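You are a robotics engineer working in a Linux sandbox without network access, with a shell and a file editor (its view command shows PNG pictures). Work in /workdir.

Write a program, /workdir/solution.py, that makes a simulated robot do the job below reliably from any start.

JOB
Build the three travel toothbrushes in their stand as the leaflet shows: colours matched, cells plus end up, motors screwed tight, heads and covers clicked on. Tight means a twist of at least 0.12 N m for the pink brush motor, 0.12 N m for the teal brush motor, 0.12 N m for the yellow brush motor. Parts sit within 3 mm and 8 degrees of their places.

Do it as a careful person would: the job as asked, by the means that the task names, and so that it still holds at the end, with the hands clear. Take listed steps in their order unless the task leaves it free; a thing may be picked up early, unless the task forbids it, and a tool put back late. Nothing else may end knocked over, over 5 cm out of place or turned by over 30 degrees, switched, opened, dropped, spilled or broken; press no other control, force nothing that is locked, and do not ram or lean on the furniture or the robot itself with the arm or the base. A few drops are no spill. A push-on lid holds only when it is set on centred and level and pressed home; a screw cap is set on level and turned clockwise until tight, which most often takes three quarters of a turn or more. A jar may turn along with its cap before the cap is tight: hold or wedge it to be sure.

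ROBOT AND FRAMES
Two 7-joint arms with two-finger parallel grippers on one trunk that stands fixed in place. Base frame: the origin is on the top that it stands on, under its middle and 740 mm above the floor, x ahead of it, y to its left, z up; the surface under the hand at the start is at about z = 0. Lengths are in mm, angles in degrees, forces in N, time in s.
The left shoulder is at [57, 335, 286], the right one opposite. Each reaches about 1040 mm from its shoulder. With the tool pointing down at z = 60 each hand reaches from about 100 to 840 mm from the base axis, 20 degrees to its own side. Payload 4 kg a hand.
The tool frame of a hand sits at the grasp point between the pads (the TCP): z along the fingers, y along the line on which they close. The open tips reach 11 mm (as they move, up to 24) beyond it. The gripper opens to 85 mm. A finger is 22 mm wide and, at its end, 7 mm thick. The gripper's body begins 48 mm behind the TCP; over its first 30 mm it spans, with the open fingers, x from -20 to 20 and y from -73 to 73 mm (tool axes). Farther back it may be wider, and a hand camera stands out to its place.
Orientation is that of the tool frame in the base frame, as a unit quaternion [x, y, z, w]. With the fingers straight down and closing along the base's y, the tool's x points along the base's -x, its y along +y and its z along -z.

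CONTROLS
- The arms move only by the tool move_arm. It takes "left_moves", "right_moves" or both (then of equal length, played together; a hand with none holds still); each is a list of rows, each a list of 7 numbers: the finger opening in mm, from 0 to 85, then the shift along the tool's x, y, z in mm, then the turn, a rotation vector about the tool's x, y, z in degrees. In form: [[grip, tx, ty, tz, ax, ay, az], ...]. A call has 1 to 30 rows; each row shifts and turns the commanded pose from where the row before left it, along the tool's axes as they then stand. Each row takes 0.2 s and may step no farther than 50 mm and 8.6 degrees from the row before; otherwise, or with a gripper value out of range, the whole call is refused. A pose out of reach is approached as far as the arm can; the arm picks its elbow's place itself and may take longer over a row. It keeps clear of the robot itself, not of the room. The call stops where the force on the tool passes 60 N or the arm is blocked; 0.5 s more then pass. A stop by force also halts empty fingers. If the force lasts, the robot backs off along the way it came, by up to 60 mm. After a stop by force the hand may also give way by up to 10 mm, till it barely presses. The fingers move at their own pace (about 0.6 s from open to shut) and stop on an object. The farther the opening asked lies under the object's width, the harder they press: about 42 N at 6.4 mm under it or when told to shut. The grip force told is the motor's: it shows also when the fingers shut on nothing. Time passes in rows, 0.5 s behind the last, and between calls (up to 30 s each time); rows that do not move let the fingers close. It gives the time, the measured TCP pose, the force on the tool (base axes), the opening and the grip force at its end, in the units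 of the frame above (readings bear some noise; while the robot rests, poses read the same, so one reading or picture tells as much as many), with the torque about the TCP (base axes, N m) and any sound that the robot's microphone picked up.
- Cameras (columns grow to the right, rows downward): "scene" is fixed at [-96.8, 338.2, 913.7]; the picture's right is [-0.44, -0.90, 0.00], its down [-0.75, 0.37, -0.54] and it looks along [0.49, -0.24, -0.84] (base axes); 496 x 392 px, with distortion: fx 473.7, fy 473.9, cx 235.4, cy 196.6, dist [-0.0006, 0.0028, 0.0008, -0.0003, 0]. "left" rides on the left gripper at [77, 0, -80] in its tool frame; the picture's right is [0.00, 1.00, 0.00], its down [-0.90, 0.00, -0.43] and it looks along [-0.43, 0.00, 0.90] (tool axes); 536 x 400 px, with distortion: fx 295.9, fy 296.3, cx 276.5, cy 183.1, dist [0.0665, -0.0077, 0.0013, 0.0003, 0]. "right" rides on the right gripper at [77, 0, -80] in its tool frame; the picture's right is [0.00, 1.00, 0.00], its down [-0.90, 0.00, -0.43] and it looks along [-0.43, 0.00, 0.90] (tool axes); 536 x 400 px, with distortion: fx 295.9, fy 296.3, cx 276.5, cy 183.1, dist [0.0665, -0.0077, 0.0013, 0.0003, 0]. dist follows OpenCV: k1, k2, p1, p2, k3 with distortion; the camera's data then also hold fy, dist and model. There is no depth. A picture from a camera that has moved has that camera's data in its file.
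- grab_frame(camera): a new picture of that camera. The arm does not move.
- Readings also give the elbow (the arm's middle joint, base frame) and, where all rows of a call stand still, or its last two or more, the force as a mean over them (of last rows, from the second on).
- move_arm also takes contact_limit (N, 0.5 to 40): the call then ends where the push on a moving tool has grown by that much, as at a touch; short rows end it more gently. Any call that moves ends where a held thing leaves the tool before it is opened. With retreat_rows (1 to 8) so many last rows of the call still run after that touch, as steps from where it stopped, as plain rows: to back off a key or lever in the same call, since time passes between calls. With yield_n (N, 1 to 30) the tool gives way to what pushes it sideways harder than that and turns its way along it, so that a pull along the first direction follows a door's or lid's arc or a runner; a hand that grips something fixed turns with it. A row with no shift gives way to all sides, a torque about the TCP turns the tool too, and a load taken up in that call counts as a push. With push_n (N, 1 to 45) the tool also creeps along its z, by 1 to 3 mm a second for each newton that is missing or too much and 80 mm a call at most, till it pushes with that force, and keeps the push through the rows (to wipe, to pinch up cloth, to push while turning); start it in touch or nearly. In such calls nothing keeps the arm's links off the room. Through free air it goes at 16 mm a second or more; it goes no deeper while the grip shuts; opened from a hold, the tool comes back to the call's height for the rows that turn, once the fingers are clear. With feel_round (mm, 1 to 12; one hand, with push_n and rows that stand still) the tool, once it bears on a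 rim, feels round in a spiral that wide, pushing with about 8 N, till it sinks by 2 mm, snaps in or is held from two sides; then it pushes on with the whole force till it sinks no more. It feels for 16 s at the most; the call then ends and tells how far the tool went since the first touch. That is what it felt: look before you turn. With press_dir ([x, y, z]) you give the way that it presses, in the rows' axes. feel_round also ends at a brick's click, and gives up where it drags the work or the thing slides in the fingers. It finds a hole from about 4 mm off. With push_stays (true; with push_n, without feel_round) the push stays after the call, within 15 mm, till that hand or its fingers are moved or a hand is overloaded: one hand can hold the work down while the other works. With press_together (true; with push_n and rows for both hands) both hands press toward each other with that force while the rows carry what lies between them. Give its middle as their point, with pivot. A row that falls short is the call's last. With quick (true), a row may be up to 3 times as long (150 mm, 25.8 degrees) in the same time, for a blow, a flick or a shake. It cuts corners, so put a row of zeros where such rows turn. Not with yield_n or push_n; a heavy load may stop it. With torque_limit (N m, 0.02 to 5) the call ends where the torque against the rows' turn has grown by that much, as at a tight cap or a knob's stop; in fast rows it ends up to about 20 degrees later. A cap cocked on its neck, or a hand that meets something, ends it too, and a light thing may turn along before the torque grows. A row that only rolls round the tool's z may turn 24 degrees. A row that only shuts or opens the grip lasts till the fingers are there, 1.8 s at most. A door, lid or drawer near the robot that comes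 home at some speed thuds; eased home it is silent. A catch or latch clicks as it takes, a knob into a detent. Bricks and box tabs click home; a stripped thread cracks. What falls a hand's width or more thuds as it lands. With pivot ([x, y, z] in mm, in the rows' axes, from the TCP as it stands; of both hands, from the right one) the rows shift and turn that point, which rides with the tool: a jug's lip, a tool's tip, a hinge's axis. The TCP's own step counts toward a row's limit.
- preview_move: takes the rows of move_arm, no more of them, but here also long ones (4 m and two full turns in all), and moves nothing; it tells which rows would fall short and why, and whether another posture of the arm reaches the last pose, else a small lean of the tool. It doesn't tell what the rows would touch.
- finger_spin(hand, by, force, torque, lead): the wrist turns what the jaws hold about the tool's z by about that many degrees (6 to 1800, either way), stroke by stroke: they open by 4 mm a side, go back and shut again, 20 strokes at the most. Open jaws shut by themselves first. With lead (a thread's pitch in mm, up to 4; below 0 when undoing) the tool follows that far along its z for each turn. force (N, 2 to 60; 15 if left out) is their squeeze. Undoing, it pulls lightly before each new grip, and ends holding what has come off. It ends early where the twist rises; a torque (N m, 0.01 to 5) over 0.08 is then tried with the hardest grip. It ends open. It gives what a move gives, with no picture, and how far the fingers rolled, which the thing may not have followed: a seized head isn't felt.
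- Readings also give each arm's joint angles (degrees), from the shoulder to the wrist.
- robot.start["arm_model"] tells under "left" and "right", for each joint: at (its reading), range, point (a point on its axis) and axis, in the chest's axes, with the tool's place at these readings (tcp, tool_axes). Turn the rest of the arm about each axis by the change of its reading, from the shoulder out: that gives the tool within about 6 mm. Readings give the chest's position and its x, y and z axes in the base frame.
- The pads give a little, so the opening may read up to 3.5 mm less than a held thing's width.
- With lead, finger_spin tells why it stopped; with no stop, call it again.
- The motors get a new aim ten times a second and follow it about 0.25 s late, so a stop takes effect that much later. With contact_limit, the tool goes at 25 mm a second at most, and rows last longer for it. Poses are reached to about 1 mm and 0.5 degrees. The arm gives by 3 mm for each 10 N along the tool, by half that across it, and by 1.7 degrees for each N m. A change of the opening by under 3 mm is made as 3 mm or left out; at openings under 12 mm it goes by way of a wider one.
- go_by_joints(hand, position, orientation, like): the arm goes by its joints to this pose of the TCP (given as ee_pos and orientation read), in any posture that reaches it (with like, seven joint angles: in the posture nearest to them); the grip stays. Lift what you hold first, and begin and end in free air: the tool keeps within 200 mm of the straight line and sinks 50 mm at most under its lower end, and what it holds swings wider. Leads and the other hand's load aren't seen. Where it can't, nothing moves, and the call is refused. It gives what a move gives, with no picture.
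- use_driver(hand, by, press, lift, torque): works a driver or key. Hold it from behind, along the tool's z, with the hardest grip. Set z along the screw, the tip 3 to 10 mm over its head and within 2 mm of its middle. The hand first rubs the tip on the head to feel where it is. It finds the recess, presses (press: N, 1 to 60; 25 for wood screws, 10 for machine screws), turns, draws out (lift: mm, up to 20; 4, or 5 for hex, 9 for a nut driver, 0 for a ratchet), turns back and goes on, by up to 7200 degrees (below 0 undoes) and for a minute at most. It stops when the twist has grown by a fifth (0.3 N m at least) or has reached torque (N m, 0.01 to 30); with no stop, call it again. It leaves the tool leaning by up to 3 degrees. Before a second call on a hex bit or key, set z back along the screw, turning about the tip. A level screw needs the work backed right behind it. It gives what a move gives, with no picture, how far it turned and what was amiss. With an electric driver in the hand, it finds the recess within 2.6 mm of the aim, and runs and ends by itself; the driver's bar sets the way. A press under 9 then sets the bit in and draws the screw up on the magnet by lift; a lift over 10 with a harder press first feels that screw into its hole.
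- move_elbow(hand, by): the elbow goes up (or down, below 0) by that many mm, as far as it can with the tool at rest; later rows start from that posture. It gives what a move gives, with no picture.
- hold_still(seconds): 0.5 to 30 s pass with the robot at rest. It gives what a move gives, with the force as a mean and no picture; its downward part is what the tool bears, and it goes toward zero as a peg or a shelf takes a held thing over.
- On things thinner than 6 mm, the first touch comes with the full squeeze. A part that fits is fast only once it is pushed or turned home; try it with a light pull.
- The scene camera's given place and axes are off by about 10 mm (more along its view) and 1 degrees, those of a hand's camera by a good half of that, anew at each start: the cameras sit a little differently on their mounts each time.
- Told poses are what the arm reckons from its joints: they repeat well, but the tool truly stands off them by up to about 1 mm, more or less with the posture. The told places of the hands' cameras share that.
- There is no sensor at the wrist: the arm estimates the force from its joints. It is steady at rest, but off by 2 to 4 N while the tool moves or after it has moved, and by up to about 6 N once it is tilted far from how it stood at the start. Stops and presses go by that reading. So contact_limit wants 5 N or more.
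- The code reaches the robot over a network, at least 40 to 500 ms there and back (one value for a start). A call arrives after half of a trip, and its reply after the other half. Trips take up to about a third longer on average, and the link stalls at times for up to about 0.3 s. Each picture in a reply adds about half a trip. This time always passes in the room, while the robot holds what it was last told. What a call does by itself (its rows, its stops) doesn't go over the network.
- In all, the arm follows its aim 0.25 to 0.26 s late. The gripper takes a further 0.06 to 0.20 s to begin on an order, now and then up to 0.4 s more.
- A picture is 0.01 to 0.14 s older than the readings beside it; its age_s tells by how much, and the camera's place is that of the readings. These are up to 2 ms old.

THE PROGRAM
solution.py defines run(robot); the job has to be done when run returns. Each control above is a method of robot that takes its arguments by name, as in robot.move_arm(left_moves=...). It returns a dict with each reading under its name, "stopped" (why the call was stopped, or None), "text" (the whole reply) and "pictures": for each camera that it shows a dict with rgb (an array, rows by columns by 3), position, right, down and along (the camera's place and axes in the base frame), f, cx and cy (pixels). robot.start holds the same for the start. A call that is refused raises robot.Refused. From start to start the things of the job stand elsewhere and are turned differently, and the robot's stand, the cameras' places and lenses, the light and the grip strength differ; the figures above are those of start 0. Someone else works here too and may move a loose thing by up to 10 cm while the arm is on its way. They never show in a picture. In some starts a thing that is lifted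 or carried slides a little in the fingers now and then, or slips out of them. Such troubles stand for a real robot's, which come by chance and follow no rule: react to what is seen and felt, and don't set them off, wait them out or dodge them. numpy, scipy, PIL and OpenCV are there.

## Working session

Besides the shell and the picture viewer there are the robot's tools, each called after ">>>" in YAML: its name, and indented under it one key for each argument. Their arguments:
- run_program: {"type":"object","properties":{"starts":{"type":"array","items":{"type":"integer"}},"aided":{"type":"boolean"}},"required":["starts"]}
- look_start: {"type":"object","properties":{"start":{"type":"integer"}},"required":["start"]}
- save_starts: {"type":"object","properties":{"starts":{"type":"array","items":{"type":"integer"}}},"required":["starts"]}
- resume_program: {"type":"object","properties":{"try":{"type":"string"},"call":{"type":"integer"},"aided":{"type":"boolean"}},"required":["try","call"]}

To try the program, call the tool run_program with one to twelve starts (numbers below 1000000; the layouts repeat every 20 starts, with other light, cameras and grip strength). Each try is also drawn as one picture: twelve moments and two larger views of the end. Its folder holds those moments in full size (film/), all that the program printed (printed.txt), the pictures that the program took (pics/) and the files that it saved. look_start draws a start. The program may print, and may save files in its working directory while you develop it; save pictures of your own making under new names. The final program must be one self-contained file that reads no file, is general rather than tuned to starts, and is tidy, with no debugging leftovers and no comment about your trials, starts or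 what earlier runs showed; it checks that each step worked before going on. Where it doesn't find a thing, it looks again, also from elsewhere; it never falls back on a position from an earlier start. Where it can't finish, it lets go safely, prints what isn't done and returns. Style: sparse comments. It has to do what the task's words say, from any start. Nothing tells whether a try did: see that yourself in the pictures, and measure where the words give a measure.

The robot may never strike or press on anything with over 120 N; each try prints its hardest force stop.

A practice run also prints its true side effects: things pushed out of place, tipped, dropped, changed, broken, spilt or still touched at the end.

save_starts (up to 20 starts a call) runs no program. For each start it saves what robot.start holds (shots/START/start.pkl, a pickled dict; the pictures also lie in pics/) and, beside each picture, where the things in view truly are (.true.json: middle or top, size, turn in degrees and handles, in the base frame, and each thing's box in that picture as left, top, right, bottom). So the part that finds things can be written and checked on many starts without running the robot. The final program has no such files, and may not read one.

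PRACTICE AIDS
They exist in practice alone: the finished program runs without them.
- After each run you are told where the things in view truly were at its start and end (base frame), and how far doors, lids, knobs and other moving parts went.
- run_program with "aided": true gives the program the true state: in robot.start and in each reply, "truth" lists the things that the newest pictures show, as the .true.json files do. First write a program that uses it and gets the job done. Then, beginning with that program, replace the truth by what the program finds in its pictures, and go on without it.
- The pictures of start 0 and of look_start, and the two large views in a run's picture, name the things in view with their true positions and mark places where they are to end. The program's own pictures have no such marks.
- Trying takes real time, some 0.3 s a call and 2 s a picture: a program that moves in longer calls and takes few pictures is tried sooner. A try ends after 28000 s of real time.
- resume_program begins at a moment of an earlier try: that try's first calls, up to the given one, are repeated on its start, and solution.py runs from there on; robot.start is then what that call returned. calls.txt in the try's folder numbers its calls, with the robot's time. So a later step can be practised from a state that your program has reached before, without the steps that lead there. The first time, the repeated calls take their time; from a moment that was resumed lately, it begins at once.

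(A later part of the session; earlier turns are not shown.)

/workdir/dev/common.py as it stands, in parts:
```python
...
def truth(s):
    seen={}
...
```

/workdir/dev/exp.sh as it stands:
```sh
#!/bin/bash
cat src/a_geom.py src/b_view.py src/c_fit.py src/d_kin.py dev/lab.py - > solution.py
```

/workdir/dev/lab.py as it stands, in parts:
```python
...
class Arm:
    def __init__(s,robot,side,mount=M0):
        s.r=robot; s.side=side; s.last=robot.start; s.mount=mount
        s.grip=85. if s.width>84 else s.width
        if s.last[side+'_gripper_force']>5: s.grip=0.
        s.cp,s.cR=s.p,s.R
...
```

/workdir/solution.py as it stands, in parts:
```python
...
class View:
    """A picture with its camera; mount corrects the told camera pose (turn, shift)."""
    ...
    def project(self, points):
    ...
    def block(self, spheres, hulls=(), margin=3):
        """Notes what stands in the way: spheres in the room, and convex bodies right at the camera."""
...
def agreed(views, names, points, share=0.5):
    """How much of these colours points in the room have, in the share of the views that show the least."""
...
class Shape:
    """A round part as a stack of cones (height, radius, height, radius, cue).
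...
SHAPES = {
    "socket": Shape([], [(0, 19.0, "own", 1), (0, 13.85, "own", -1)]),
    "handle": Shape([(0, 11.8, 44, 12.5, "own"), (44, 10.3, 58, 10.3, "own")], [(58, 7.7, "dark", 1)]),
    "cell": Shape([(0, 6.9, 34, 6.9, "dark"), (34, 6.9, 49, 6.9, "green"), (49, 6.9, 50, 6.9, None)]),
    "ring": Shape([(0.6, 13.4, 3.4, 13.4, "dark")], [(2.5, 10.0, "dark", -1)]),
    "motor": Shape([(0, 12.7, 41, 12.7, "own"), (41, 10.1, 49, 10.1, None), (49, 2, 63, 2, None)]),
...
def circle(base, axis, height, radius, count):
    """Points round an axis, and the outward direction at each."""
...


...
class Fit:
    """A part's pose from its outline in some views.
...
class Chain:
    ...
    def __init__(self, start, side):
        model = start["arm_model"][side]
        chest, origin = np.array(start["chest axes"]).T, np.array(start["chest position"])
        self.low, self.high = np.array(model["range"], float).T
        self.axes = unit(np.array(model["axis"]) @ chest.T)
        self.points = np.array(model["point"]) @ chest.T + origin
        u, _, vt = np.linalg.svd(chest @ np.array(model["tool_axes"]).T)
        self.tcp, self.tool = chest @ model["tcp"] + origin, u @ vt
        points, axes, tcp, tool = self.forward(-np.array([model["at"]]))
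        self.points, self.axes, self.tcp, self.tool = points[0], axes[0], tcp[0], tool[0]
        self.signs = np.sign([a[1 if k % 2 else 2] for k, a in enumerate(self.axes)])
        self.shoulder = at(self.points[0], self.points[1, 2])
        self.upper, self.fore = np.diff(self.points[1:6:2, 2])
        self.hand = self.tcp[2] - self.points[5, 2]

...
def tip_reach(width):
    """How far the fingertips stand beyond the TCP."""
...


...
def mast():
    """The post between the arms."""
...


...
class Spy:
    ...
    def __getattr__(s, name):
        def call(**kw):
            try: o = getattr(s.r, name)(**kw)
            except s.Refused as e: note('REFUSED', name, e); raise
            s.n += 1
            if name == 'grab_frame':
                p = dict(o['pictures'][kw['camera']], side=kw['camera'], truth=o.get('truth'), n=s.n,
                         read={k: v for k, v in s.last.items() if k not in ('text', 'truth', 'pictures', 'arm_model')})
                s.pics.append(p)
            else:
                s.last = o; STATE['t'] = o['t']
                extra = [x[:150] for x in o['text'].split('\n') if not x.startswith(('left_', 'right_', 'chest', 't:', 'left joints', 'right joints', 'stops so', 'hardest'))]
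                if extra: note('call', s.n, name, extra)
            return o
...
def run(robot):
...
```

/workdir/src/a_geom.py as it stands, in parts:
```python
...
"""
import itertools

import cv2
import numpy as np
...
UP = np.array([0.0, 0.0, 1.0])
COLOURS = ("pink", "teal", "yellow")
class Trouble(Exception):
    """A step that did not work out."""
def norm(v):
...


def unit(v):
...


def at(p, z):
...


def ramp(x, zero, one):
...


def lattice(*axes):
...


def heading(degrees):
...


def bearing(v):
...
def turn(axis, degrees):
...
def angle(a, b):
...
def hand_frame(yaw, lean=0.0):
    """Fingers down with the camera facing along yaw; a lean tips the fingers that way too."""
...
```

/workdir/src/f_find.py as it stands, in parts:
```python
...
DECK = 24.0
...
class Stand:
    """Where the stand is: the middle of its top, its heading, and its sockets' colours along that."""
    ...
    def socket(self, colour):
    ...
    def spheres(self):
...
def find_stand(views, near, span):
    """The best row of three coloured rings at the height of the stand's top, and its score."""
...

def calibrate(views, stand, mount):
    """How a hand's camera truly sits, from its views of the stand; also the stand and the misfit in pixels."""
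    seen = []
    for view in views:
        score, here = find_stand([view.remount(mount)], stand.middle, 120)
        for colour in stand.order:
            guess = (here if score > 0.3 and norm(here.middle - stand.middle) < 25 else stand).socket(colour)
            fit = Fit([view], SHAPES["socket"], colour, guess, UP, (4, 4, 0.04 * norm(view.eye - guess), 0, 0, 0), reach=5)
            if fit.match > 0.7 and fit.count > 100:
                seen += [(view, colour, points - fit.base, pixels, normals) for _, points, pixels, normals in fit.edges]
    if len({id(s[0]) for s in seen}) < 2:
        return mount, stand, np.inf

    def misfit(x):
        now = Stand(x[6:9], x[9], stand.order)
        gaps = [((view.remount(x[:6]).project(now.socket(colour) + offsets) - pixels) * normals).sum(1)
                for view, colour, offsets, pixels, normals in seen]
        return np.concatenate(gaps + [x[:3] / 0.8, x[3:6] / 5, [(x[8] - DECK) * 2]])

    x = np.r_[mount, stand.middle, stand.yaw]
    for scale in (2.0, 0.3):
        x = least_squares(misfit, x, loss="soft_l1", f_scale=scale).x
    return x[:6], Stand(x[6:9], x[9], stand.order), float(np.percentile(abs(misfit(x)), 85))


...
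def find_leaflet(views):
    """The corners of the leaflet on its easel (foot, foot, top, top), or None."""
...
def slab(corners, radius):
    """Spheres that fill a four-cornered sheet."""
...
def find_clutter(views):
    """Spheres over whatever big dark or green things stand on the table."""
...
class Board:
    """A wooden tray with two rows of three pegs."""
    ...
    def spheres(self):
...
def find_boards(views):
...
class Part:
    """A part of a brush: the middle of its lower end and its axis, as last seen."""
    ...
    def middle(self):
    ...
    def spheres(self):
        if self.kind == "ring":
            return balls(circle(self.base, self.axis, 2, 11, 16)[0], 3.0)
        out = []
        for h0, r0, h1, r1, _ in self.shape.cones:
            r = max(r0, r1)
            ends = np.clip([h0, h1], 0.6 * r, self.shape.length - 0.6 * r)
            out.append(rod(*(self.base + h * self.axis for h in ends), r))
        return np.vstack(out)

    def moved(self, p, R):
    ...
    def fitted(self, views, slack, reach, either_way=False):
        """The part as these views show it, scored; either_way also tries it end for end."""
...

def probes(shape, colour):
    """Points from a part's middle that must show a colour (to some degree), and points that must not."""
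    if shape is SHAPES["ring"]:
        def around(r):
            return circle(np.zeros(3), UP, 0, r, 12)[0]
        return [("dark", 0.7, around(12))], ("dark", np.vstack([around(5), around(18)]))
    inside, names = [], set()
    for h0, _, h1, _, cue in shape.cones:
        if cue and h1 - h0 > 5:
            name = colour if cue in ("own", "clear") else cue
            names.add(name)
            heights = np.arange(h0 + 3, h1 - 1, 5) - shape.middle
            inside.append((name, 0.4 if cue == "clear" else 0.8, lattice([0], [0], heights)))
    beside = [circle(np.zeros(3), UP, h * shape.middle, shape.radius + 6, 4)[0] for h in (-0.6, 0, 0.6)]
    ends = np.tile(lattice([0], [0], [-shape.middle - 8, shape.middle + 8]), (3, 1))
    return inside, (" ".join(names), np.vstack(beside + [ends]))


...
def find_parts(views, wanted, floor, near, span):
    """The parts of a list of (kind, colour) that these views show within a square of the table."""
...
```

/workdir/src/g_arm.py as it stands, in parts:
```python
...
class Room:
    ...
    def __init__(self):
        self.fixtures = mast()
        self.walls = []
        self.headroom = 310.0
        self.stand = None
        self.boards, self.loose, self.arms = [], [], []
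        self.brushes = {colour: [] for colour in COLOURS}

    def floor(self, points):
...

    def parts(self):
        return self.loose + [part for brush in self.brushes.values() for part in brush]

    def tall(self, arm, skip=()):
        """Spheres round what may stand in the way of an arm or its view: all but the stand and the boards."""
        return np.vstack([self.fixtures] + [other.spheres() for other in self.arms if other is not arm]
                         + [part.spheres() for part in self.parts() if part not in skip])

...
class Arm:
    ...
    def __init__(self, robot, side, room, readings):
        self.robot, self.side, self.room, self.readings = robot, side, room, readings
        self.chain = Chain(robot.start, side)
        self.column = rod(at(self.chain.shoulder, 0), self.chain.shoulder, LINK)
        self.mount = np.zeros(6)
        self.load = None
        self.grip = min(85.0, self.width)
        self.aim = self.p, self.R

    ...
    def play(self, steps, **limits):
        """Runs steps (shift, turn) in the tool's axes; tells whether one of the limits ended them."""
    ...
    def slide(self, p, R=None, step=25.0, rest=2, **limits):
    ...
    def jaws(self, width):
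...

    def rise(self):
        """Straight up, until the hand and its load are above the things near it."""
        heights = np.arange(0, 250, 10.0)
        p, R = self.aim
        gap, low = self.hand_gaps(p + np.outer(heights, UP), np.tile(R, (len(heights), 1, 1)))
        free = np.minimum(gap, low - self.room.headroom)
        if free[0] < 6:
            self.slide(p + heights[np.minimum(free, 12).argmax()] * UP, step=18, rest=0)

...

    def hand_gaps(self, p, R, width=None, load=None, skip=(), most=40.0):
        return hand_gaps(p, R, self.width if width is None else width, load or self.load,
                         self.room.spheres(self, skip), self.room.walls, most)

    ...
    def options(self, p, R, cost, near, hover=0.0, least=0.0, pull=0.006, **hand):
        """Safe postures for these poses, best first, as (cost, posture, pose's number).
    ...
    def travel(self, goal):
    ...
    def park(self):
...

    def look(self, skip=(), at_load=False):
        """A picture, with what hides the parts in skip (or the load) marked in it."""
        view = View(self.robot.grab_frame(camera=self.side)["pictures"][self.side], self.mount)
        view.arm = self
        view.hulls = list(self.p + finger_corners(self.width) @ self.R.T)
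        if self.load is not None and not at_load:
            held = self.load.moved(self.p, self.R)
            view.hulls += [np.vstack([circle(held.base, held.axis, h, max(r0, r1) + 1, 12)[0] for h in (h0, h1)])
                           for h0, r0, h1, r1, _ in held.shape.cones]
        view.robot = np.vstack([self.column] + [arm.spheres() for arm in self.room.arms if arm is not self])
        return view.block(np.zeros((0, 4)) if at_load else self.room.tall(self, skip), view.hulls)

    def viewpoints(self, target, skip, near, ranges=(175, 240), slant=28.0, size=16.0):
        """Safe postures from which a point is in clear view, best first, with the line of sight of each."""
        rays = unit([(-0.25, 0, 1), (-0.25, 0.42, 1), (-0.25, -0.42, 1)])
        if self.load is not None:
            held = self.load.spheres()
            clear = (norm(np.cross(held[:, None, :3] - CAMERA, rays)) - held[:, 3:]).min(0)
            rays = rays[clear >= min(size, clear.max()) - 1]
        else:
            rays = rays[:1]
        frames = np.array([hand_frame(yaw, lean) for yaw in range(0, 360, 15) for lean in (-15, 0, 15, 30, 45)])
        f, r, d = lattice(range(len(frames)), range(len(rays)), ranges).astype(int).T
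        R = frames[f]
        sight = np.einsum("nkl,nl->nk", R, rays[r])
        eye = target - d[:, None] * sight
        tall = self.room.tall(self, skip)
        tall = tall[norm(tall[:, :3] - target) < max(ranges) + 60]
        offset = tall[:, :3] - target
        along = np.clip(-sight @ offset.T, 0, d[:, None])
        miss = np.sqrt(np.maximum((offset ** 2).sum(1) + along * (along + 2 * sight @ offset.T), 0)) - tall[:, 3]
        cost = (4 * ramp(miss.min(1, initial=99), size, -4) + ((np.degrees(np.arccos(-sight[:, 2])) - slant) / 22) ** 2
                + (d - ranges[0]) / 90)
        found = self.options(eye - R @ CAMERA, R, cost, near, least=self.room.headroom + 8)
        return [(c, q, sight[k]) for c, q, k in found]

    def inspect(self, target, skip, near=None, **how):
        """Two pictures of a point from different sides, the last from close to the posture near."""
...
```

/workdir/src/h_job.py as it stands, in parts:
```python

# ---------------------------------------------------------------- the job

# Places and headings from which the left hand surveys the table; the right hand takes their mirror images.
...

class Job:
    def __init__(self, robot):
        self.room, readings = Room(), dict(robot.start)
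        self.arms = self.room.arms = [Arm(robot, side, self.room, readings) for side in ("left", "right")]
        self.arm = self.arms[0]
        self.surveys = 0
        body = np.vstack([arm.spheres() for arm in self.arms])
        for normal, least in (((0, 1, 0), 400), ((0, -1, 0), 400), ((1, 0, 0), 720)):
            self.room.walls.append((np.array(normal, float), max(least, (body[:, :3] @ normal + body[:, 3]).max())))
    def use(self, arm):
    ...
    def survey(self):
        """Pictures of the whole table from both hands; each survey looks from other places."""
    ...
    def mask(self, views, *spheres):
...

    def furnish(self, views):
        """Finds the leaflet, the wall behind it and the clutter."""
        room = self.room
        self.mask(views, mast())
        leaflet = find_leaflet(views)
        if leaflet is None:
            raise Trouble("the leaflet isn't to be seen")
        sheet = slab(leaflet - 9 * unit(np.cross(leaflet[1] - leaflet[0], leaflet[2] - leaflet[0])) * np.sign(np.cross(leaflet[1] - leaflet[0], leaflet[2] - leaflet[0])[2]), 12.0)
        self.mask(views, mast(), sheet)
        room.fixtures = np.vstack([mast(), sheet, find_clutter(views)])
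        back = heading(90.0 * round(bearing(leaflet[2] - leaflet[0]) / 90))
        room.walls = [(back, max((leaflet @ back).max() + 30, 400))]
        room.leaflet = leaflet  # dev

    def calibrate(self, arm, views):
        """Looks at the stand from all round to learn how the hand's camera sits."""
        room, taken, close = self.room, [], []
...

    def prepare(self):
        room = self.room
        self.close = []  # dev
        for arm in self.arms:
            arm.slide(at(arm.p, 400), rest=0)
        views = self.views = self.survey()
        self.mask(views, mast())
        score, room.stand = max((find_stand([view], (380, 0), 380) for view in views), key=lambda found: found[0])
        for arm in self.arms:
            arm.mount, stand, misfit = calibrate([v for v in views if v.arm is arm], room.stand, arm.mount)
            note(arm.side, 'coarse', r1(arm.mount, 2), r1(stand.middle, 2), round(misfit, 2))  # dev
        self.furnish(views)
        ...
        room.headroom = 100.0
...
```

```bash
cd /workdir; python3 - <<'E'
import re
def sub(f,a,b,n=1):
    s=open(f).read(); assert s.count(a)>=1,(f,a); open(f,'w').write(s.replace(a,b) if n==0 else s.replace(a,b,n))
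f='src/f_find.py'
sub(f,'''        out = []
        for h0, r0, h1, r1, _ in self.shape.cones:
            r = max(r0, r1)
            ends''','''        out = [np.zeros((0, 4))]
        for h0, r0, h1, r1, _ in self.shape.cones:
            r = max(r0, r1)
            ends''')
sub(f,'''def probes(shape, colour):''','''class Brush(Part):
    """What stands in one socket so far: its axis, and how high the lower end of each part sits."""

    def __init__(self, colour, socket):
        self.kind, self.colour, self.name = "brush", colour, f"{colour} brush"
        self.base, self.axis, self.heights = at(socket, 0), UP, {}

    shape = property(lambda self: self.showing(self.heights))
    top = property(lambda self: self.point(max(self.shape.length, DECK)))

    def point(self, height):
        return self.base + height * self.axis

    def showing(self, kinds):
        """The brush's shape, in which the parts of other kinds only hide things."""
        if not self.heights:
            return Shape([], [(DECK,) + rim[1:] for rim in SHAPES["socket"].rims])
        cones = [(DECK - 4, 14, DECK + 1, 14, None)]
        for kind, z in self.heights.items():
            cones += [(max(z + h0, DECK), r0, z + h1, r1, cue if kind in kinds else None)
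                      for h0, r0, h1, r1, cue in SHAPES[kind].cones if kind != "cell"]
        bore = "handle" in kinds and "motor" not in self.heights
        return Shape(sorted(cones, key=lambda c: c[2]), [(self.heights["handle"] + 58, 7.7, "dark", 1)] * bore)

    def measure(self, views):
        """Takes the brush's place and lean from these views, if they show it near where it was."""
        lean = 1.2 * bool(self.heights)
        pivot = max(DECK, 0.8 * self.shape.length)
        fit = Fit(views, self.shape, self.colour, self.base, unit(self.axis + UP), (4, 4, 0.5, lean, lean, 0), reach=10, pivot=pivot)
        note('   measure', self.name, r1(fit.base + self.top[2] * fit.axis), r1(np.degrees(fit.axis[:2])), round(fit.match, 2), fit.count)  # dev
        if fit.match < 0.5 or fit.count < 30 or angle(fit.axis, UP) > 5:
            return False
        self.base, self.axis = fit.base - fit.base[2] * fit.axis, fit.axis
        return True

    def gauge(self, views, kind):
        """How high these views show a part to sit, or None if it isn't there."""
        if kind == "cell":
            spots = circle(self.base, self.axis, 60, 3, 12)[0]
            shine = np.mean([view.read(view.hsv[2], view.project(spots)).mean() for view in views])
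            proud = agreed(views, "green", self.point(np.arange(67, 100, 2.0)[:, None])).max()
            note('   cell', round(shine, 2), round(proud, 2))  # dev
            return self.heights[kind]
        fit = Fit(views, self.showing([kind]), self.colour, self.base, self.axis, (1, 1, 4, 0.7, 0.7, 0), pivot=self.heights[kind])
        note('   gauge', kind, round(self.heights[kind] + fit.moved[2], 1), round(fit.match, 2), fit.count)  # dev
        return self.heights[kind] + fit.moved[2] if fit.match > 0.4 else None


def probes(shape, colour):''')
f='src/g_arm.py'
sub(f,'''        self.boards, self.loose, self.arms = [], [], []
        self.brushes = {colour: [] for colour in COLOURS}
''','''        self.boards, self.loose, self.brushes, self.arms = [], [], [], []
''')
sub(f,'''    def parts(self):
        return self.loose + [part for brush in self.brushes.values() for part in brush]
''','''    def put_stand(self, stand):
        self.stand = stand
        for brush in self.brushes:
            brush.base, brush.axis = at(stand.socket(brush.colour), 0), UP
''')
sub(f,'for part in self.parts() if','for part in self.loose + self.brushes if')
sub(f,'''    def hand_gaps(self, p, R, width=None, load=None, skip=(), most=40.0):
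        return hand_gaps(p, R, self.width if width is None else width, load or self.load,
''','''    def hand_gaps(self, p, R, width=None, skip=(), most=40.0):
        """With a width, the gaps of the bare hand opened that far; else of the hand as it is."""
        return hand_gaps(p, R, width or self.width, None if width else self.load,
''')
sub(f,'''    def rise(self):''','''    def pose_for(self, point, axis):
        """The pose next to the aim in which the load's lower end is at a point, along an axis."""
        R = self.aim[1]
        now = R @ self.load.axis
        R = turn(np.cross(now, axis), angle(now, axis)) @ R
        return point - R @ self.load.base, R

    def settle(self, point, tip=np.zeros(3)):
        """Takes out what is left between a point of the tool and its place."""
        for _ in range(3):
            miss = point - self.p - self.R @ tip
            if norm(miss) > 3:
                raise Trouble(f"the {self.side} hand doesn't get to its place")
            if norm(miss[:2]) < 0.25 and abs(miss[2]) < 0.6:
                break
            self.slide(self.aim[0] + 0.8 * miss)

    def rise(self):''')
sub(f,'''    def look(self, skip=(), at_load=False):
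        """A picture, with what hides the parts in skip (or the load) marked in it."""
        view = View(self.robot.grab_frame(camera=self.side)["pictures"][self.side], self.mount)
''','''    def look(self, skip=(), at_load=False, pic=None):
        """A picture, with what hides the parts in skip (or the load) marked in it."""
        view = View(pic or self.robot.grab_frame(camera=self.side)["pictures"][self.side], self.mount)
''')
f='src/h_job.py'
s=open(f).read()
i=s.index('    def furnish'); j=s.index('    def calibrate')
s=s[:i]+'''    def furnish(self, views):
        """Finds the leaflet, the wall behind it and the clutter."""
        room = self.room
        self.mask(views, mast())
        leaflet = find_leaflet(views)
        if leaflet is None:
            raise Trouble("the leaflet isn't to be seen")
        face = unit(np.cross(leaflet[1] - leaflet[0], leaflet[2] - leaflet[0]))
        sheet = slab(leaflet - 9 * face * np.sign(face[2]), 12.0)
        self.mask(views, mast(), sheet)
        room.fixtures = np.vstack([mast(), sheet, find_clutter(views)])
        back = heading(90.0 * round(bearing(leaflet[2] - leaflet[0]) / 90))
        room.walls = [(back, max((leaflet @ back).max() + 30, 400))]
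        room.leaflet = leaflet  # dev

'''+s[j:]
s=s[:s.index('    def prepare')]+'''    def missing(self):
        """The parts that are neither on a brush nor in a hand."""
        wanted = [part_for(kind, brush) for brush in self.room.brushes for kind in STEPS if kind not in brush.heights]
        for arm in self.arms:
            if arm.load is not None:
                wanted.remove((arm.load.kind, arm.load.colour))
        return wanted

    def search(self, views):
        """Finds the boards and the loose parts in a survey's pictures."""
        room = self.room
        self.mask(views, room.fixtures, *(brush.spheres() for brush in room.brushes))
        room.boards = find_boards(views)
        wanted = self.missing()
        found, _ = find_parts(views, wanted, room.floor, (400, 0), 600)
        for part in found:
            wanted.remove((part.kind, part.colour))
        room.loose = found + [p for p in room.loose if (p.kind, p.colour) in wanted and not any(map(p.overlaps, found))]
        note('search: boards', len(room.boards), 'missing', wanted, 'weak', [(p.name, round(p.score, 2)) for p in found if p.score < 0.6])  # dev

    def look_again(self):
        views = self.survey()
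        self.mask(views, self.room.fixtures)
        score, stand = find_stand(views, self.room.stand.middle, 240)
        if score > 0.2 and norm(stand.middle - self.room.stand.middle) + abs(stand.yaw - self.room.stand.yaw) > 5:
            self.room.put_stand(stand)
        self.search(views)

    def prepare(self):
        room = self.room
        self.close = []  # dev
        for arm in self.arms:
            arm.slide(at(arm.p, 400), rest=0)
        views = self.views = self.survey()
        self.mask(views, mast())
        score, room.stand = max((find_stand([view], (380, 0), 380) for view in views), key=lambda found: found[0])
        for arm in self.arms:
            arm.mount, stand, misfit = calibrate([v for v in views if v.arm is arm], room.stand, arm.mount)
        self.furnish(views)
        room.headroom = 100.0
        for arm in self.arms[::-1]:
            self.calibrate(arm, views)
        room.brushes = [Brush(room.stand.order[k], room.stand.socket(room.stand.order[k])) for k in (1, 0, 2)]
        self.search(views + self.close)
        room.headroom = 82.0
'''
s=s.replace('''# ---------------------------------------------------------------- the job
''','''# ---------------------------------------------------------------- getting to know the table
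''').replace("class Job:","class Scout:")
s=s.replace('''

class Scout:''','''STEPS = ("handle", "cell", "ring", "motor", "head", "cover")


def part_for(kind, brush):
    return kind, None if kind in ("cell", "ring") else brush.colour


class Scout:''')
open(f,'w').write(s)
sub('src/a_geom.py','import itertools\n','import itertools\nfrom collections import namedtuple\n')
E
cat > src/i_work.py <<'E'


# ---------------------------------------------------------------- taking hold

# grip: where the fingers take a part, from its lower end; depth: how far their tips reach past that;
# opening, squeeze: their width before and at the grip. Then heights above the table: entry, where the
# part's lower end meets the brush; inside, where it is surely past that; seat, where it belongs; and
# clear, which the fingertips must stay above.
Hold = namedtuple("Hold", "grip depth opening squeeze entry inside seat clear")
HOLDS = {
    "handle": Hold(37.5, 10, 42, 20.0, 24, 16, 4, 25.5),
    "cell": Hold(43.0, 8, 28, 9.0, 62, 52, 8, 63.5),
    "ring": Hold(2.0, 4, 38, 23.0, 62, 56, 48, 0),
    "motor": Hold(26.0, 10, 42, 19.0, 66, 59.5, 52, 0),
    "head": Hold(17.0, 10, 28, 5.0, 115, 111.5, 100, 0),
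    "cover": Hold(62.0, 10, 40, 22.5, 168, 97, 92.5, 0),
}
YAWS = np.arange(0, 360, 15.0)
NUDGES = ((0, 0), (0, 0), (1.3, 0), (-1.3, 0), (0, 1.1), (0, -1.1), (2.6, 0), (-2.6, 0))


def tip_height(p, R, width):
    """The height of the fingertips' lowest corner."""
    return p[..., 2] + tip_reach(width) * R[..., 2, 2] - 11 * abs(R[..., 2, 0])


def grasps(part, floor, any_way):
    """Poses in which the fingers take a part; unless any_way, only those that can stand it on a brush."""
    hold = HOLDS[part.kind]
    if part.lying:
        R = [hand_frame(bearing(way * part.axis), lean) for way in (1, -1) for lean in range(-60, 46, 15)]
    else:
        upward = part.axis * np.sign(part.axis[2])
        tilt = turn(np.cross(UP, upward), angle(UP, upward) * (angle(UP, upward) > 6))
        R = [tilt @ hand_frame(yaw, lean) for yaw in YAWS for lean in (-30, -15, 0, 15, 30, 45, 60)]
    R = np.array(R)
    grip = hold.grip
    if any_way and part.kind != "ring":
        grip = part.shape.middle if part.lying else hold.grip if part.axis[2] > 0 else max(12, part.shape.length - 55)
    p = part.base + grip * part.axis + (hold.depth - tip_reach(hold.squeeze)) * R[:, :, 2]
    support = max(floor, part.base[2] + 5 if part.kind == "head" and not part.lying else 0)
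    p[:, 2] += np.maximum(support + 1.5 - tip_height(p, R, hold.squeeze), 0)
    keep = any_way | (abs(upright_lean(part.axis @ R)) < 62)
    return p[keep], R[keep]


def upright_lean(axis):
    """The hand's lean at which an axis, given in the tool's frame, points up."""
    return np.degrees(np.arctan2(-axis[..., 0], -axis[..., 2]))


def release_height(load):
    """How low the hand can bring the lower end of its load on a brush."""
    hold = HOLDS[load.kind]
    R = hand_frame(0, upright_lean(load.axis))
    return max(hold.seat, hold.clear - tip_height(-R @ load.base, R, hold.squeeze))


def in_hand(part, p, R):
    return part.moved(-p @ R, R.T)


# ---------------------------------------------------------------- the job

class Job(Scout):
    def seatings(self, arm, load, brush, near):
        """Postures above a brush from which the load can go down onto it, best first."""
        hold, low = HOLDS[load.kind], release_height(load)
        R = np.array([hand_frame(yaw, upright_lean(load.axis)) for yaw in YAWS])
        return arm.options(brush.point(low) - R @ load.base, R, np.zeros(len(R)), near, pull=0.003,
                           hover=max(hold.entry + 25, self.room.headroom + 15) - low, width=hold.opening, skip=[brush])

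    def takings(self, arm, part, p, R, cost):
        floor = self.room.floor(part.middle[None])[0]
        return arm.options(p, R, cost, arm.q, hover=self.room.headroom + 15 - floor, pull=0.003,
                           width=HOLDS[part.kind].opening, skip=[part])

    def plan(self, part, brush, arms):
        """The best way to take a part: (cost, arm, posture above it, pose, whether it then fits the brush)."""
        floor, plans = self.room.floor(part.middle[None])[0], []
        for any_way in (False, True):
            p, R = grasps(part, floor, any_way)
            leans = np.rint(upright_lean(part.axis @ R))
            for arm in arms if len(p) else ():
                cost = (np.degrees(np.arccos(-R[:, 2, 2])) / 40) ** 2 + 0.3 * (arm is not self.arm) + 20 * any_way
                if not any_way:
                    cost += (leans / 45) ** 2 + 0.5 * (leans < 0)
                best = {}
                for total, q, k in self.takings(arm, part, p, R, cost):
                    best.setdefault(leans[k], (total, q, k))
                for total, q, k in list(best.values())[:4]:
                    after = [(0,)] if any_way else self.seatings(arm, in_hand(part, p[k], R[k]), brush, q)
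                    plans += [(total + then[0], arm, q, (p[k], R[k]), not any_way) for then in after[:1]]
            if plans:
                return min(plans, key=lambda plan: plan[0])
        return np.inf, None, None, None, False

    def refind(self, part, views):
        """The part as two close views show it, also if it has been moved; and whether it is where it was."""
        room = self.room
        seen = part.fitted(views, 4, 9, either_way=part.kind != "ring")
        note('   refind', part.name, r1(seen.middle), r1(seen.axis, 2), round(seen.match, 2), round(seen.like, 2))  # dev
        room.loose.remove(part)
        if seen.score < 0.55:
            found, _ = find_parts(views, [(part.kind, part.colour)], room.floor, part.middle, 150)
            found = [p for p in found if not any(map(p.overlaps, room.loose + room.brushes))]
            if not found:
                raise Trouble(f"the {part.name} isn't where it was")
            seen = found[0]
        room.loose.append(seen)
        return seen, norm(seen.middle - part.middle) < 15 and angle(seen.axis, part.axis) < 30

    def fetch(self, kind, brush):
        """Takes the next part for a brush, so that it can be set on."""
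        room, wanted, still = self.room, part_for(kind, brush), False
        for _ in range(6):
            if not any((p.kind, p.colour) == wanted for p in room.loose):
                self.look_again()
            plans = [(self.plan(p, brush, self.arms), p) for p in room.loose if (p.kind, p.colour) == wanted]
            if not plans:
                raise Trouble(f"no {kind} for the {brush.name} is to be seen")
            (cost, arm, q, _, fits), part = min(plans, key=lambda entry: entry[0][0])
            note('  plan', part.name, arm and arm.side, round(cost, 1), fits)  # dev
            if arm is None:
                raise Trouble(f"the {part.name} is out of the hands' reach")
            self.use(arm).jaws(HOLDS[kind].opening + 20)
            part, still = self.refind(part, arm.inspect(part.middle, [part], near=q))
            if still:
                _, _, q, pose, fits = self.plan(part, brush, [arm])
                if q is not None:
                    self.pick(part, q, *pose)
                    if fits:
                        return
                    self.set_down()
        raise Trouble(f"no good hold on the {kind} was found")

    def pick(self, part, q, p, R):
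        arm, hold = self.arm, HOLDS[part.kind]
        arm.jaws(hold.opening)
        arm.travel(q)
        arm.slide(at(p, arm.aim[0][2]), R, rest=0)
        if arm.slide(p, step=5, contact_limit=8):
            raise Trouble(f"the fingers met something beside the {part.name}")
        arm.settle(p)
        seen = part.fitted([arm.look([part])], 1, 5)
        note('   at grasp', r1(seen.middle - part.middle), round(seen.match, 2), round(seen.like, 2), 'lean', r1(upright_lean(part.axis @ R)))  # dev
        arm.jaws(hold.squeeze)
        arm.play([np.zeros(6)] * 2)
        note('   width', arm.width, arm.readings[arm.side + '_gripper_force'])  # dev
        if not max(hold.squeeze + 0.9, 2 * part.shape.cones[0][1] - 4.5) < arm.width < 2 * part.shape.radius + 2:
            raise Trouble(f"the fingers missed the {part.name}")
        self.room.loose.remove(part)
        arm.load = in_hand(part, arm.p, arm.R)
        arm.load.base[1] = arm.load.axis[1] = 0
        arm.bias = arm.sight_load(arm.look(at_load=True)).moved
        arm.slide(arm.aim[0] + 14 * UP, step=4, rest=0)
        arm.rise()

    def let_go(self):
        arm = self.arm
        kind, arm.load = arm.load.kind, None
        arm.jaws(HOLDS[kind].opening)
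        arm.play([np.zeros(6)] * 2)

    def set_down(self):
        """Puts the load on a free spot, upright or else with its top toward the arm, where it is easy to take."""
        arm, room, load = self.arm, self.room, self.arm.load
        spots = lattice(np.arange(240, 601, 30), np.arange(-300, 301, 30), [20])
        things = room.spheres(arm)
        free = (cdist(spots, things[:, :3]) - things[:, 3]).min(1)
        cost = 4 * ramp(free, 130, 50) + norm(spots - at((400, 0.4 * arm.chain.shoulder[1]), 20)) / 200
        poses, lean = [], upright_lean(load.axis)
        for k in np.argsort(cost)[:12]:
            toward = bearing(arm.chain.shoulder - spots[k])
            ways = [(yaw, lean, 0) for yaw in YAWS[::2] if load.kind in ("handle", "cell", "ring")]
            ways += [(toward + off + flip, (lean + flip + 90) % 360 - 180, 1 + (off / 50) ** 2)
                     for flip in (0, 180) for off in range(-90, 91, 30) if load.kind != "ring"]
            for yaw, tilt, worse in ways:
                if abs(tilt) < 62:
                    R = hand_frame(yaw, tilt)
                    rest = load.shape.radius if worse else load.shape.middle
                    poses.append((at(spots[k], rest + 0.5) - R @ load.middle, R, cost[k] + worse))
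        p, R, cost = map(np.array, zip(*poses))
        p[:, 2] += np.maximum(1 - tip_height(p, R, arm.grip), 0)
        found = arm.options(p, R, cost, arm.q, hover=room.headroom + 15, width=HOLDS[load.kind].opening)
        if not found:
            raise Trouble(f"there is no place to put the {load.name} down")
        _, q, k = found[0]
        arm.travel(q)
        arm.slide(p[k], R[k], step=5, contact_limit=6)
        room.loose.append(load.moved(arm.p, arm.R))
        self.let_go()
        arm.rise()

    def locate(self, brush, **how):
        """Measures where a brush stands, also if the stand has been moved; gives the views."""
        room = self.room
        for _ in range(3):
            views = self.arm.inspect(brush.top, [brush], **how)
            if brush.measure(views):
                return views
            for view in views:
                view.block(room.fixtures, view.hulls)
            score, stand = find_stand(views, room.stand.middle, 130)
            if score > 0.25:
                room.put_stand(stand)
        raise Trouble(f"the {brush.name} isn't to be seen")

    def seating(self, brush):
        found = self.seatings(self.arm, self.arm.load, brush, self.arm.q)
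        if not found:
            raise Trouble(f"the {self.arm.load.name} can't be brought to the {brush.name}")
        return found[0][1]

    def insert(self, brush):
        """Lowers the load onto the brush; where it bears on a rim, looks again and tries beside it."""
        arm, kind = self.arm, self.arm.load.kind
        hold = HOLDS[kind]
        for attempt, nudge in enumerate(NUDGES):
            if attempt < 2:
                arm.rise()
                arm.follow_load()
                self.locate(brush, near=self.seating(brush))
                arm.travel(self.seating(brush))
                arm.slide(*arm.pose_for(brush.point(max(hold.entry + 25, self.room.headroom)), brush.axis))
                arm.follow_load()
            ahead = unit(np.cross(arm.R[:, 1], UP))
            start = brush.point(hold.entry + 5) + nudge[0] * ahead + nudge[1] * arm.R[:, 1]
            arm.slide(*arm.pose_for(start, brush.axis), step=5, contact_limit=8)
            arm.settle(start, arm.load.base)
            arm.look(at_load=True)  # dev
            self.truth(arm.load, brush)  # dev
            arm.slide(arm.aim[0] - (hold.entry + 5 - release_height(arm.load)) * brush.axis, step=2.5, contact_limit=6)
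            height = arm.load.moved(arm.p, arm.R).base[2]
            note('   insert', kind, nudge, 'height', round(height, 1), r1(arm.force))  # dev
            if height < hold.inside:
                brush.heights[kind] = max(height, hold.seat) if kind in ("motor", "head", "cover") else hold.seat
                return
            arm.slide(arm.aim[0] + (hold.entry + 6 - height) * brush.axis, step=5, rest=0)
        raise Trouble(f"the {arm.load.name} doesn't go in")

    def bear_down(self, force):
        """Pushes straight down, harder step by step up to a force; tells whether something snapped in."""
        arm = self.arm
        place, idle = arm.p, arm.force[2]
        for _ in range(14):
            more = min(force - (arm.force[2] - idle), 8)
            if more < 2:
                break
            arm.slide(arm.aim[0] + 0.7 * at(place - arm.p, 0) - 0.3 * more * UP, step=2)
            note('   push', r1(arm.p), r1(arm.force))  # dev
            if "snap" in arm.readings["text"] or "click" in arm.readings["text"]:
                return True
        return False

    def ease(self):
        arm = self.arm
        arm.slide(at(arm.aim[0], arm.p[2]), step=3)

    def above(self, brush, height, width, yaws=YAWS, cost=None):
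        """Brings the upright hand over a brush, so that it can go down until the fingertips are at a height."""
        arm = self.arm
        R = np.array([hand_frame(yaw) for yaw in yaws])
        p = np.tile(brush.point(height + tip_reach(width)), (len(R), 1))
        found = arm.options(p, R, np.zeros(len(R)), arm.q, hover=max(brush.top[2] + 15 - height, 15), width=max(width, 1), skip=[brush])
        if not found:
            raise Trouble(f"the hand can't get over the {brush.name}")
        _, q, k = min(found, key=cost) if cost else found[0]
        arm.jaws(width)
        arm.travel(q)
        return p[k], R[k]

    def press(self, brush):
        """Pushes the brush's top part home with the shut fingertips."""
        arm = self.arm
        p, R = self.above(brush, brush.top[2] + 4, 0.0)
        arm.slide(p, R, step=10)
        arm.settle(p)
        snapped = arm.slide(arm.aim[0] - 18 * UP, step=2.5, contact_limit=6) and ("snap" in arm.readings["text"] or self.bear_down(48))
        self.ease()
        arm.rise()
        return snapped

    def screw(self, brush):
        """Turns the motor in, stroke by stroke. Pressed down, the handle is held by its socket."""
        arm, hold = self.arm, HOLDS["motor"]
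        p, R = self.above(brush, hold.seat + 20, hold.opening, cost=lambda o: o[0] + abs(o[1][6] + 115) / 15)
        arm.slide(p, R, step=5, contact_limit=8)
        stalls = 0
        for _ in range(12):
            arm.settle(p)
            arm.jaws(hold.squeeze)
            arm.slide(arm.aim[0] - 6 * UP, step=2)
            start, height = arm.q[6], arm.p[2]
            span = 30 if stalls else min(230, arm.chain.high[6] - 12 - start)
            rows = int(span / 8)
            tripped = arm.play([np.r_[0, 0, 2 / 360, 0, 0, 1] * 8] * rows + [np.zeros(6)], torque_limit=0.3 if stalls else 0.22)
            note('   stroke', tripped, 'turned', r1(arm.q[6] - start), 'sunk', r1(height - arm.p[2], 2), r1(arm.force), r1(arm.moment, 2))  # dev
            stalls = stalls + 1 if tripped or stalls or height - arm.p[2] < 0.002 * span else 0
            self.ease()
            arm.jaws(hold.opening)
            arm.look([brush]); self.truth(None, brush)  # dev
            if stalls > 2:
                arm.rise()
                return True
            back = arm.q[6] - start
            arm.play([np.r_[0, 0, 0, 0, 0, -back / 12]] * 12)
            arm.slide(p, R)
        arm.rise()
        return False

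    def build(self, kind, brush):
        """One part onto one brush, checked."""
        hold, fast = HOLDS[kind], kind in ("handle", "cell", "ring")
        for _ in range(8):
            try:
                if kind not in brush.heights:
                    if self.arm.load is None:
                        self.fetch(kind, brush)
                    self.insert(brush)
                    if kind == "head":
                        fast = self.bear_down(48)
                        brush.heights[kind] = self.arm.load.moved(self.arm.p, self.arm.R).base[2]
                        self.ease()
                    self.let_go()
                    self.arm.rise()
                self.arm.jaws(60)
                height = brush.gauge(self.locate(brush), kind)
                if height is None:
                    del brush.heights[kind]
                    raise Trouble(f"the {kind} isn't on the {brush.name}")
                if fast and height < hold.seat + 1.8:
                    brush.heights[kind] = hold.seat
                    return
                brush.heights[kind] = height
                fast = self.screw(brush) if kind == "motor" else self.press(brush) or fast
                brush.heights[kind] = hold.seat
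            except Trouble as trouble:
                print(f"{brush.name}, {kind}: {trouble}")
                self.recover()
        raise Trouble(f"the {kind} of the {brush.name} isn't in place")

    def recover(self):
        arm = self.arm
        if arm.load is None:
            self.ease()
            arm.jaws(max(arm.grip, min(arm.width + 12, 85)))
        arm.rise()
        if arm.load is not None:
            self.set_down()

    def work(self):
        self.prepare()
        for kind in STEPS:
            for brush in self.room.brushes:
                note('==', kind, brush.name)  # dev
                self.build(kind, brush)
                self.checkpoint()  # dev
        for arm in self.arms:
            arm.park()
E
python3 - <<'E'
def sub(f,a,b,n=1):
    s=open(f).read(); assert s.count(a)>=1,(f,a); open(f,'w').write(s.replace(a,b,n))
f='/workdir/src/g_arm.py'
sub(f,'''    def viewpoints(self''','''    def sight_load(self, view):
        held = self.load.moved(self.p, self.R)
        return Fit([view], held.shape, held.colour, held.base, held.axis, (3, 0.3, 3, 0.3, 5, 0.3), frame=self.R)

    def follow_load(self):
        """Looks whether the load has slid in the fingers, and notes where it is now."""
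        fit = self.sight_load(self.look(at_load=True))
        note('   load', r1(fit.moved - self.bias), 'bias', r1(self.bias), round(fit.match, 2), fit.count, 'width', self.width)  # dev

    def viewpoints(self''')
sub(f,'''        self.load = None
        self.grip''','''        self.load, self.bias = None, None
        self.grip''')
E
cat > dev/hooks.py <<'E'


import pickle, time, traceback, os, sys
def r1(v, k=1): return np.round(np.asarray(v, float), k).tolist()
STATE = {}
LOG = open('log.txt', 'w')
def note(*a): print(f"[{STATE.get('t', 0):.0f}|{time.process_time():.0f}|{STATE['spy'].n if 'spy' in STATE else 0}]", *a, file=LOG, flush=True)
_print = print
def print(*a, **k):
    if 'file' not in k: note('!!', *a)
    _print(*a, **k)
class Spy:
    def __init__(s, robot): s.r = robot; s.start = robot.start; s.Refused = robot.Refused; s.n = 0; s.pics = []; STATE['spy'] = s; s.last = robot.start; s.truth = None; s.out = open('shots.pks', 'wb')
    def __getattr__(s, name):
        def call(**kw):
            try: o = getattr(s.r, name)(**kw)
            except s.Refused as e: note('REFUSED', name, str(e)[:150]); raise
            s.n += 1
            if name == 'grab_frame':
                job = STATE.get('job'); arm = [a for a in job.arms if a.side == kw['camera']][0]; f = sys._getframe(2); stack = []
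                while f and len(stack) < 4: stack.append(f.f_code.co_name); f = f.f_back
                p = dict(o['pictures'][kw['camera']], side=kw['camera'], truth=o.get('truth'), n=s.n, mount=arm.mount, stack=stack, step=STATE.get('step'),
                         load=arm.load and (arm.load.kind, arm.load.colour, arm.load.base.copy(), arm.load.axis.copy()),
                         brushes=[(b.colour, b.base.copy(), b.axis.copy(), dict(b.heights)) for b in job.room.brushes],
                         loose=[(b.kind, b.colour, b.base.copy(), b.axis.copy()) for b in job.room.loose],
                         read={k: v for k, v in s.last.items() if k not in ('text', 'truth', 'pictures', 'arm_model')})
                p['rgb'] = cv2.imencode('.png', p['rgb'])[1]; pickle.dump(p, s.out); s.out.flush(); s.truth = o.get('truth')
            else:
                s.last = o; STATE['t'] = o['t']
                extra = [x[:130] for x in o['text'].split('\n') if not x.startswith(('left_', 'right_', 'chest', 't:', 'left joints', 'right joints', 'stops so', 'hardest')) and 'as much as was asked' not in x and 'amount asked' not in x]
                if extra: note('call', name, extra)
            return o
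        return call
def _truth(self, load, brush):
    T = STATE['spy'].truth
    if not T: return
    if load is not None:
        held = load.moved(self.arm.p, self.arm.R); c = held.base + held.shape.length / 2 * held.axis
        t = min((t for t in T if load.kind in t['name']), key=lambda t: norm(c - t['centre']), default=None)
        if t: note('   TRUE load off (tool)', r1((t['centre'] - c) @ self.arm.R), 'tilt', t['tilt'], 'vs', r1(angle(held.axis, UP)))
    ts = [t for t in T if norm((t['centre'] - brush.base)[:2]) < 20 and 'stand' not in t['name']]
    note('   TRUE', [(t['name'].split()[-1], r1((t['centre'] - brush.point(t['centre'][2]))[:2]), t['foot_top_z'][0], t['tilt'], t['yaw']) for t in ts])
Job.truth = _truth
def _checkpoint(self):
    r = self.room; n = STATE['spy'].n + STATE.get('n0', 0)
    pickle.dump(dict(model=STATE['spy'].start['arm_model'], fixtures=r.fixtures, walls=r.walls, headroom=r.headroom, stand=(r.stand.middle, r.stand.yaw, r.stand.order),
                     boards=[(b.middle, bearing(b.R[:, 0])) for b in r.boards], loose=[(b.kind, b.colour, b.base, b.axis) for b in r.loose],
                     brushes=[(b.colour, b.base, b.axis, dict(b.heights)) for b in r.brushes], mounts=[a.mount for a in self.arms], arm=self.arms.index(self.arm), surveys=self.surveys),
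                open(f'state_{n}.pkl', 'wb'))
    note('checkpoint', n)
Job.checkpoint = _checkpoint
def restore(robot, path):
    S = pickle.load(open(path, 'rb')); robot.start.setdefault('arm_model', S['model'])
    job = Job(robot); r = job.room
    r.fixtures, r.walls, r.headroom, r.stand = S['fixtures'], S['walls'], S['headroom'], Stand(*S['stand'])
    r.boards = [Board(*b) for b in S['boards']]; r.loose = [Part(*b) for b in S['loose']]
    for c, base, axis, h in S['brushes']:
        b = Brush(c, base); b.base, b.axis, b.heights = base, axis, h; r.brushes.append(b)
    for a, m in zip(job.arms, S['mounts']): a.mount = m
    job.arm, job.surveys = job.arms[S['arm']], S['surveys']; STATE['n0'] = int(path.split('_')[-1][:-4])
    return job
def dev_run(robot, state=None, until=None):
    spy = Spy(robot)
    job = STATE['job'] = restore(spy, state) if state else Job(spy)
    try:
        if not state: job.prepare(); job.checkpoint()
        for kind in STEPS:
            if kind == until: break
            for brush in job.room.brushes:
                if kind not in brush.heights:
                    note('==', kind, brush.name); STATE['step'] = (kind, brush.colour)
                    job.build(kind, brush); job.checkpoint()
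        for arm in job.arms: arm.park()
        print('DONE')
    except Exception: print(traceback.format_exc()[-700:])
E
cat > dev/build.sh <<'E'
#!/bin/bash
# usage: build.sh "args of dev_run"
cd /workdir; (cat src/[a-z]*.py dev/hooks.py; echo "def run(robot): dev_run(robot, $1)") > solution.py; python3 -m py_compile solution.py
E
dev/build.sh ""; python3 -m pyflakes solution.py 2>/dev/null | head; df -h /workdir | tail -1; du -sh runs
```

```text
/dev/vda        252G  1.8G   80G   3% /
294M	runs
```

>>> run_program:
  starts: [0]
  aided: true

```text
start 0: the program ran to its end; ended at 3346 s after 2024 calls; force stops 0; side effects: none; picture: runs/022_start0/film.png
truly, at the start (base frame, mm): stone toothbrush stand middle [438.0, 73.0, 12.0], turned -4.0 degrees; pink brush handle middle [448.0, -1.0, 29.0], turned -146.0 degrees; battery cell middle [650.0, 126.0, 25.0], turned -49.0 degrees; black seal ring middle [718.0, 16.0, 19.0], turned 180.0 degrees; teal brush handle middle [481.0, -85.0, 29.0], turned 86.0 degrees; battery cell middle [646.0, -23.0, 33.0], turned 38.0 degrees; black seal ring middle [660.0, 16.0, 19.0], turned 180.0 degrees; yellow brush handle middle [748.0, 95.0, 29.0], turned 164.0 degrees; battery cell middle [589.0, 147.0, 25.0], turned -99.0 degrees; black seal ring middle [602.0, 16.0, 19.0], turned 180.0 degrees; pink brush motor middle [221.0, 206.0, 13.0], turned 139.0 degrees; pink brush head middle [174.0, 29.0, 42.0], turned -173.0 degrees; pink brush cover middle [320.0, -32.0, 13.0], turned 78.0 degrees; teal brush motor middle [111.0, 159.0, 13.0], turned -26.0 degrees; teal brush head middle [117.0, 22.0, 42.0], turned -173.0 degrees; teal brush cover middle [406.0, -56.0, 13.0], turned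 -7.0 degrees
truly, at the end (base frame, mm): stone toothbrush stand middle [438.0, 73.0, 12.0], turned -4.0 degrees; pink brush handle middle [369.0, 77.0, 33.0], turned -175.0 degrees; black seal ring middle [368.0, 77.0, 50.0], turned 119.0 degrees; teal brush handle middle [438.0, 73.0, 33.0], turned -126.0 degrees; battery cell middle [369.0, 77.0, 33.0], turned 16.0 degrees; yellow brush handle middle [508.0, 69.0, 33.0], turned 145.0 degrees; pink brush motor middle [409.0, 242.0, 13.0], turned -104.0 degrees; pink brush head middle [174.0, 29.0, 42.0], turned -173.0 degrees; pink brush cover middle [320.0, -32.0, 13.0], turned 78.0 degrees; teal brush motor middle [438.0, 73.0, 83.0], turned 17.0 degrees; teal brush head middle [117.0, 22.0, 42.0], turned -173.0 degrees; teal brush cover middle [406.0, -56.0, 13.0], turned -7.0 degrees; yellow brush motor middle [508.0, 69.0, 83.0], turned -4.0 degrees; yellow brush head middle [232.0, 37.0, 42.0], turned -173.0 degrees; yellow brush cover middle [55.0, -151.0, 13.0], turned 172.0 degrees; brush head board middle [178.0, 3.0, 9.0], turned -173.0 degrees
teal brush, motor: the left hand doesn't get to its place
yellow brush, motor: the left hand doesn't get to its place
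pink brush, motor: no good hold on the motor was found
pink brush, motor: no good hold on the motor was found
pink brush, motor: no good hold on the motor was found
pink brush, motor: no good hold on the motor was found
pink brush, motor: no good hold on the motor was found
pink brush, motor: no good hold on the motor was found
pink brush, motor: no good hold on the motor was found
pink brush, motor: no good hold on the motor was found
Traceback (most recent call last):
  File "solution.py", line 1776, in dev_run
    job.build(kind, brush); job.checkpoint()
    ~~~~~~~~~^^^^^^^^^^^^^
  File "solution.py", line 1685, in build
    raise Trouble(f"the {kind} of the {brush.name} isn't in place")
<run_path>.Trouble: the motor of the pink brush isn't in place
```

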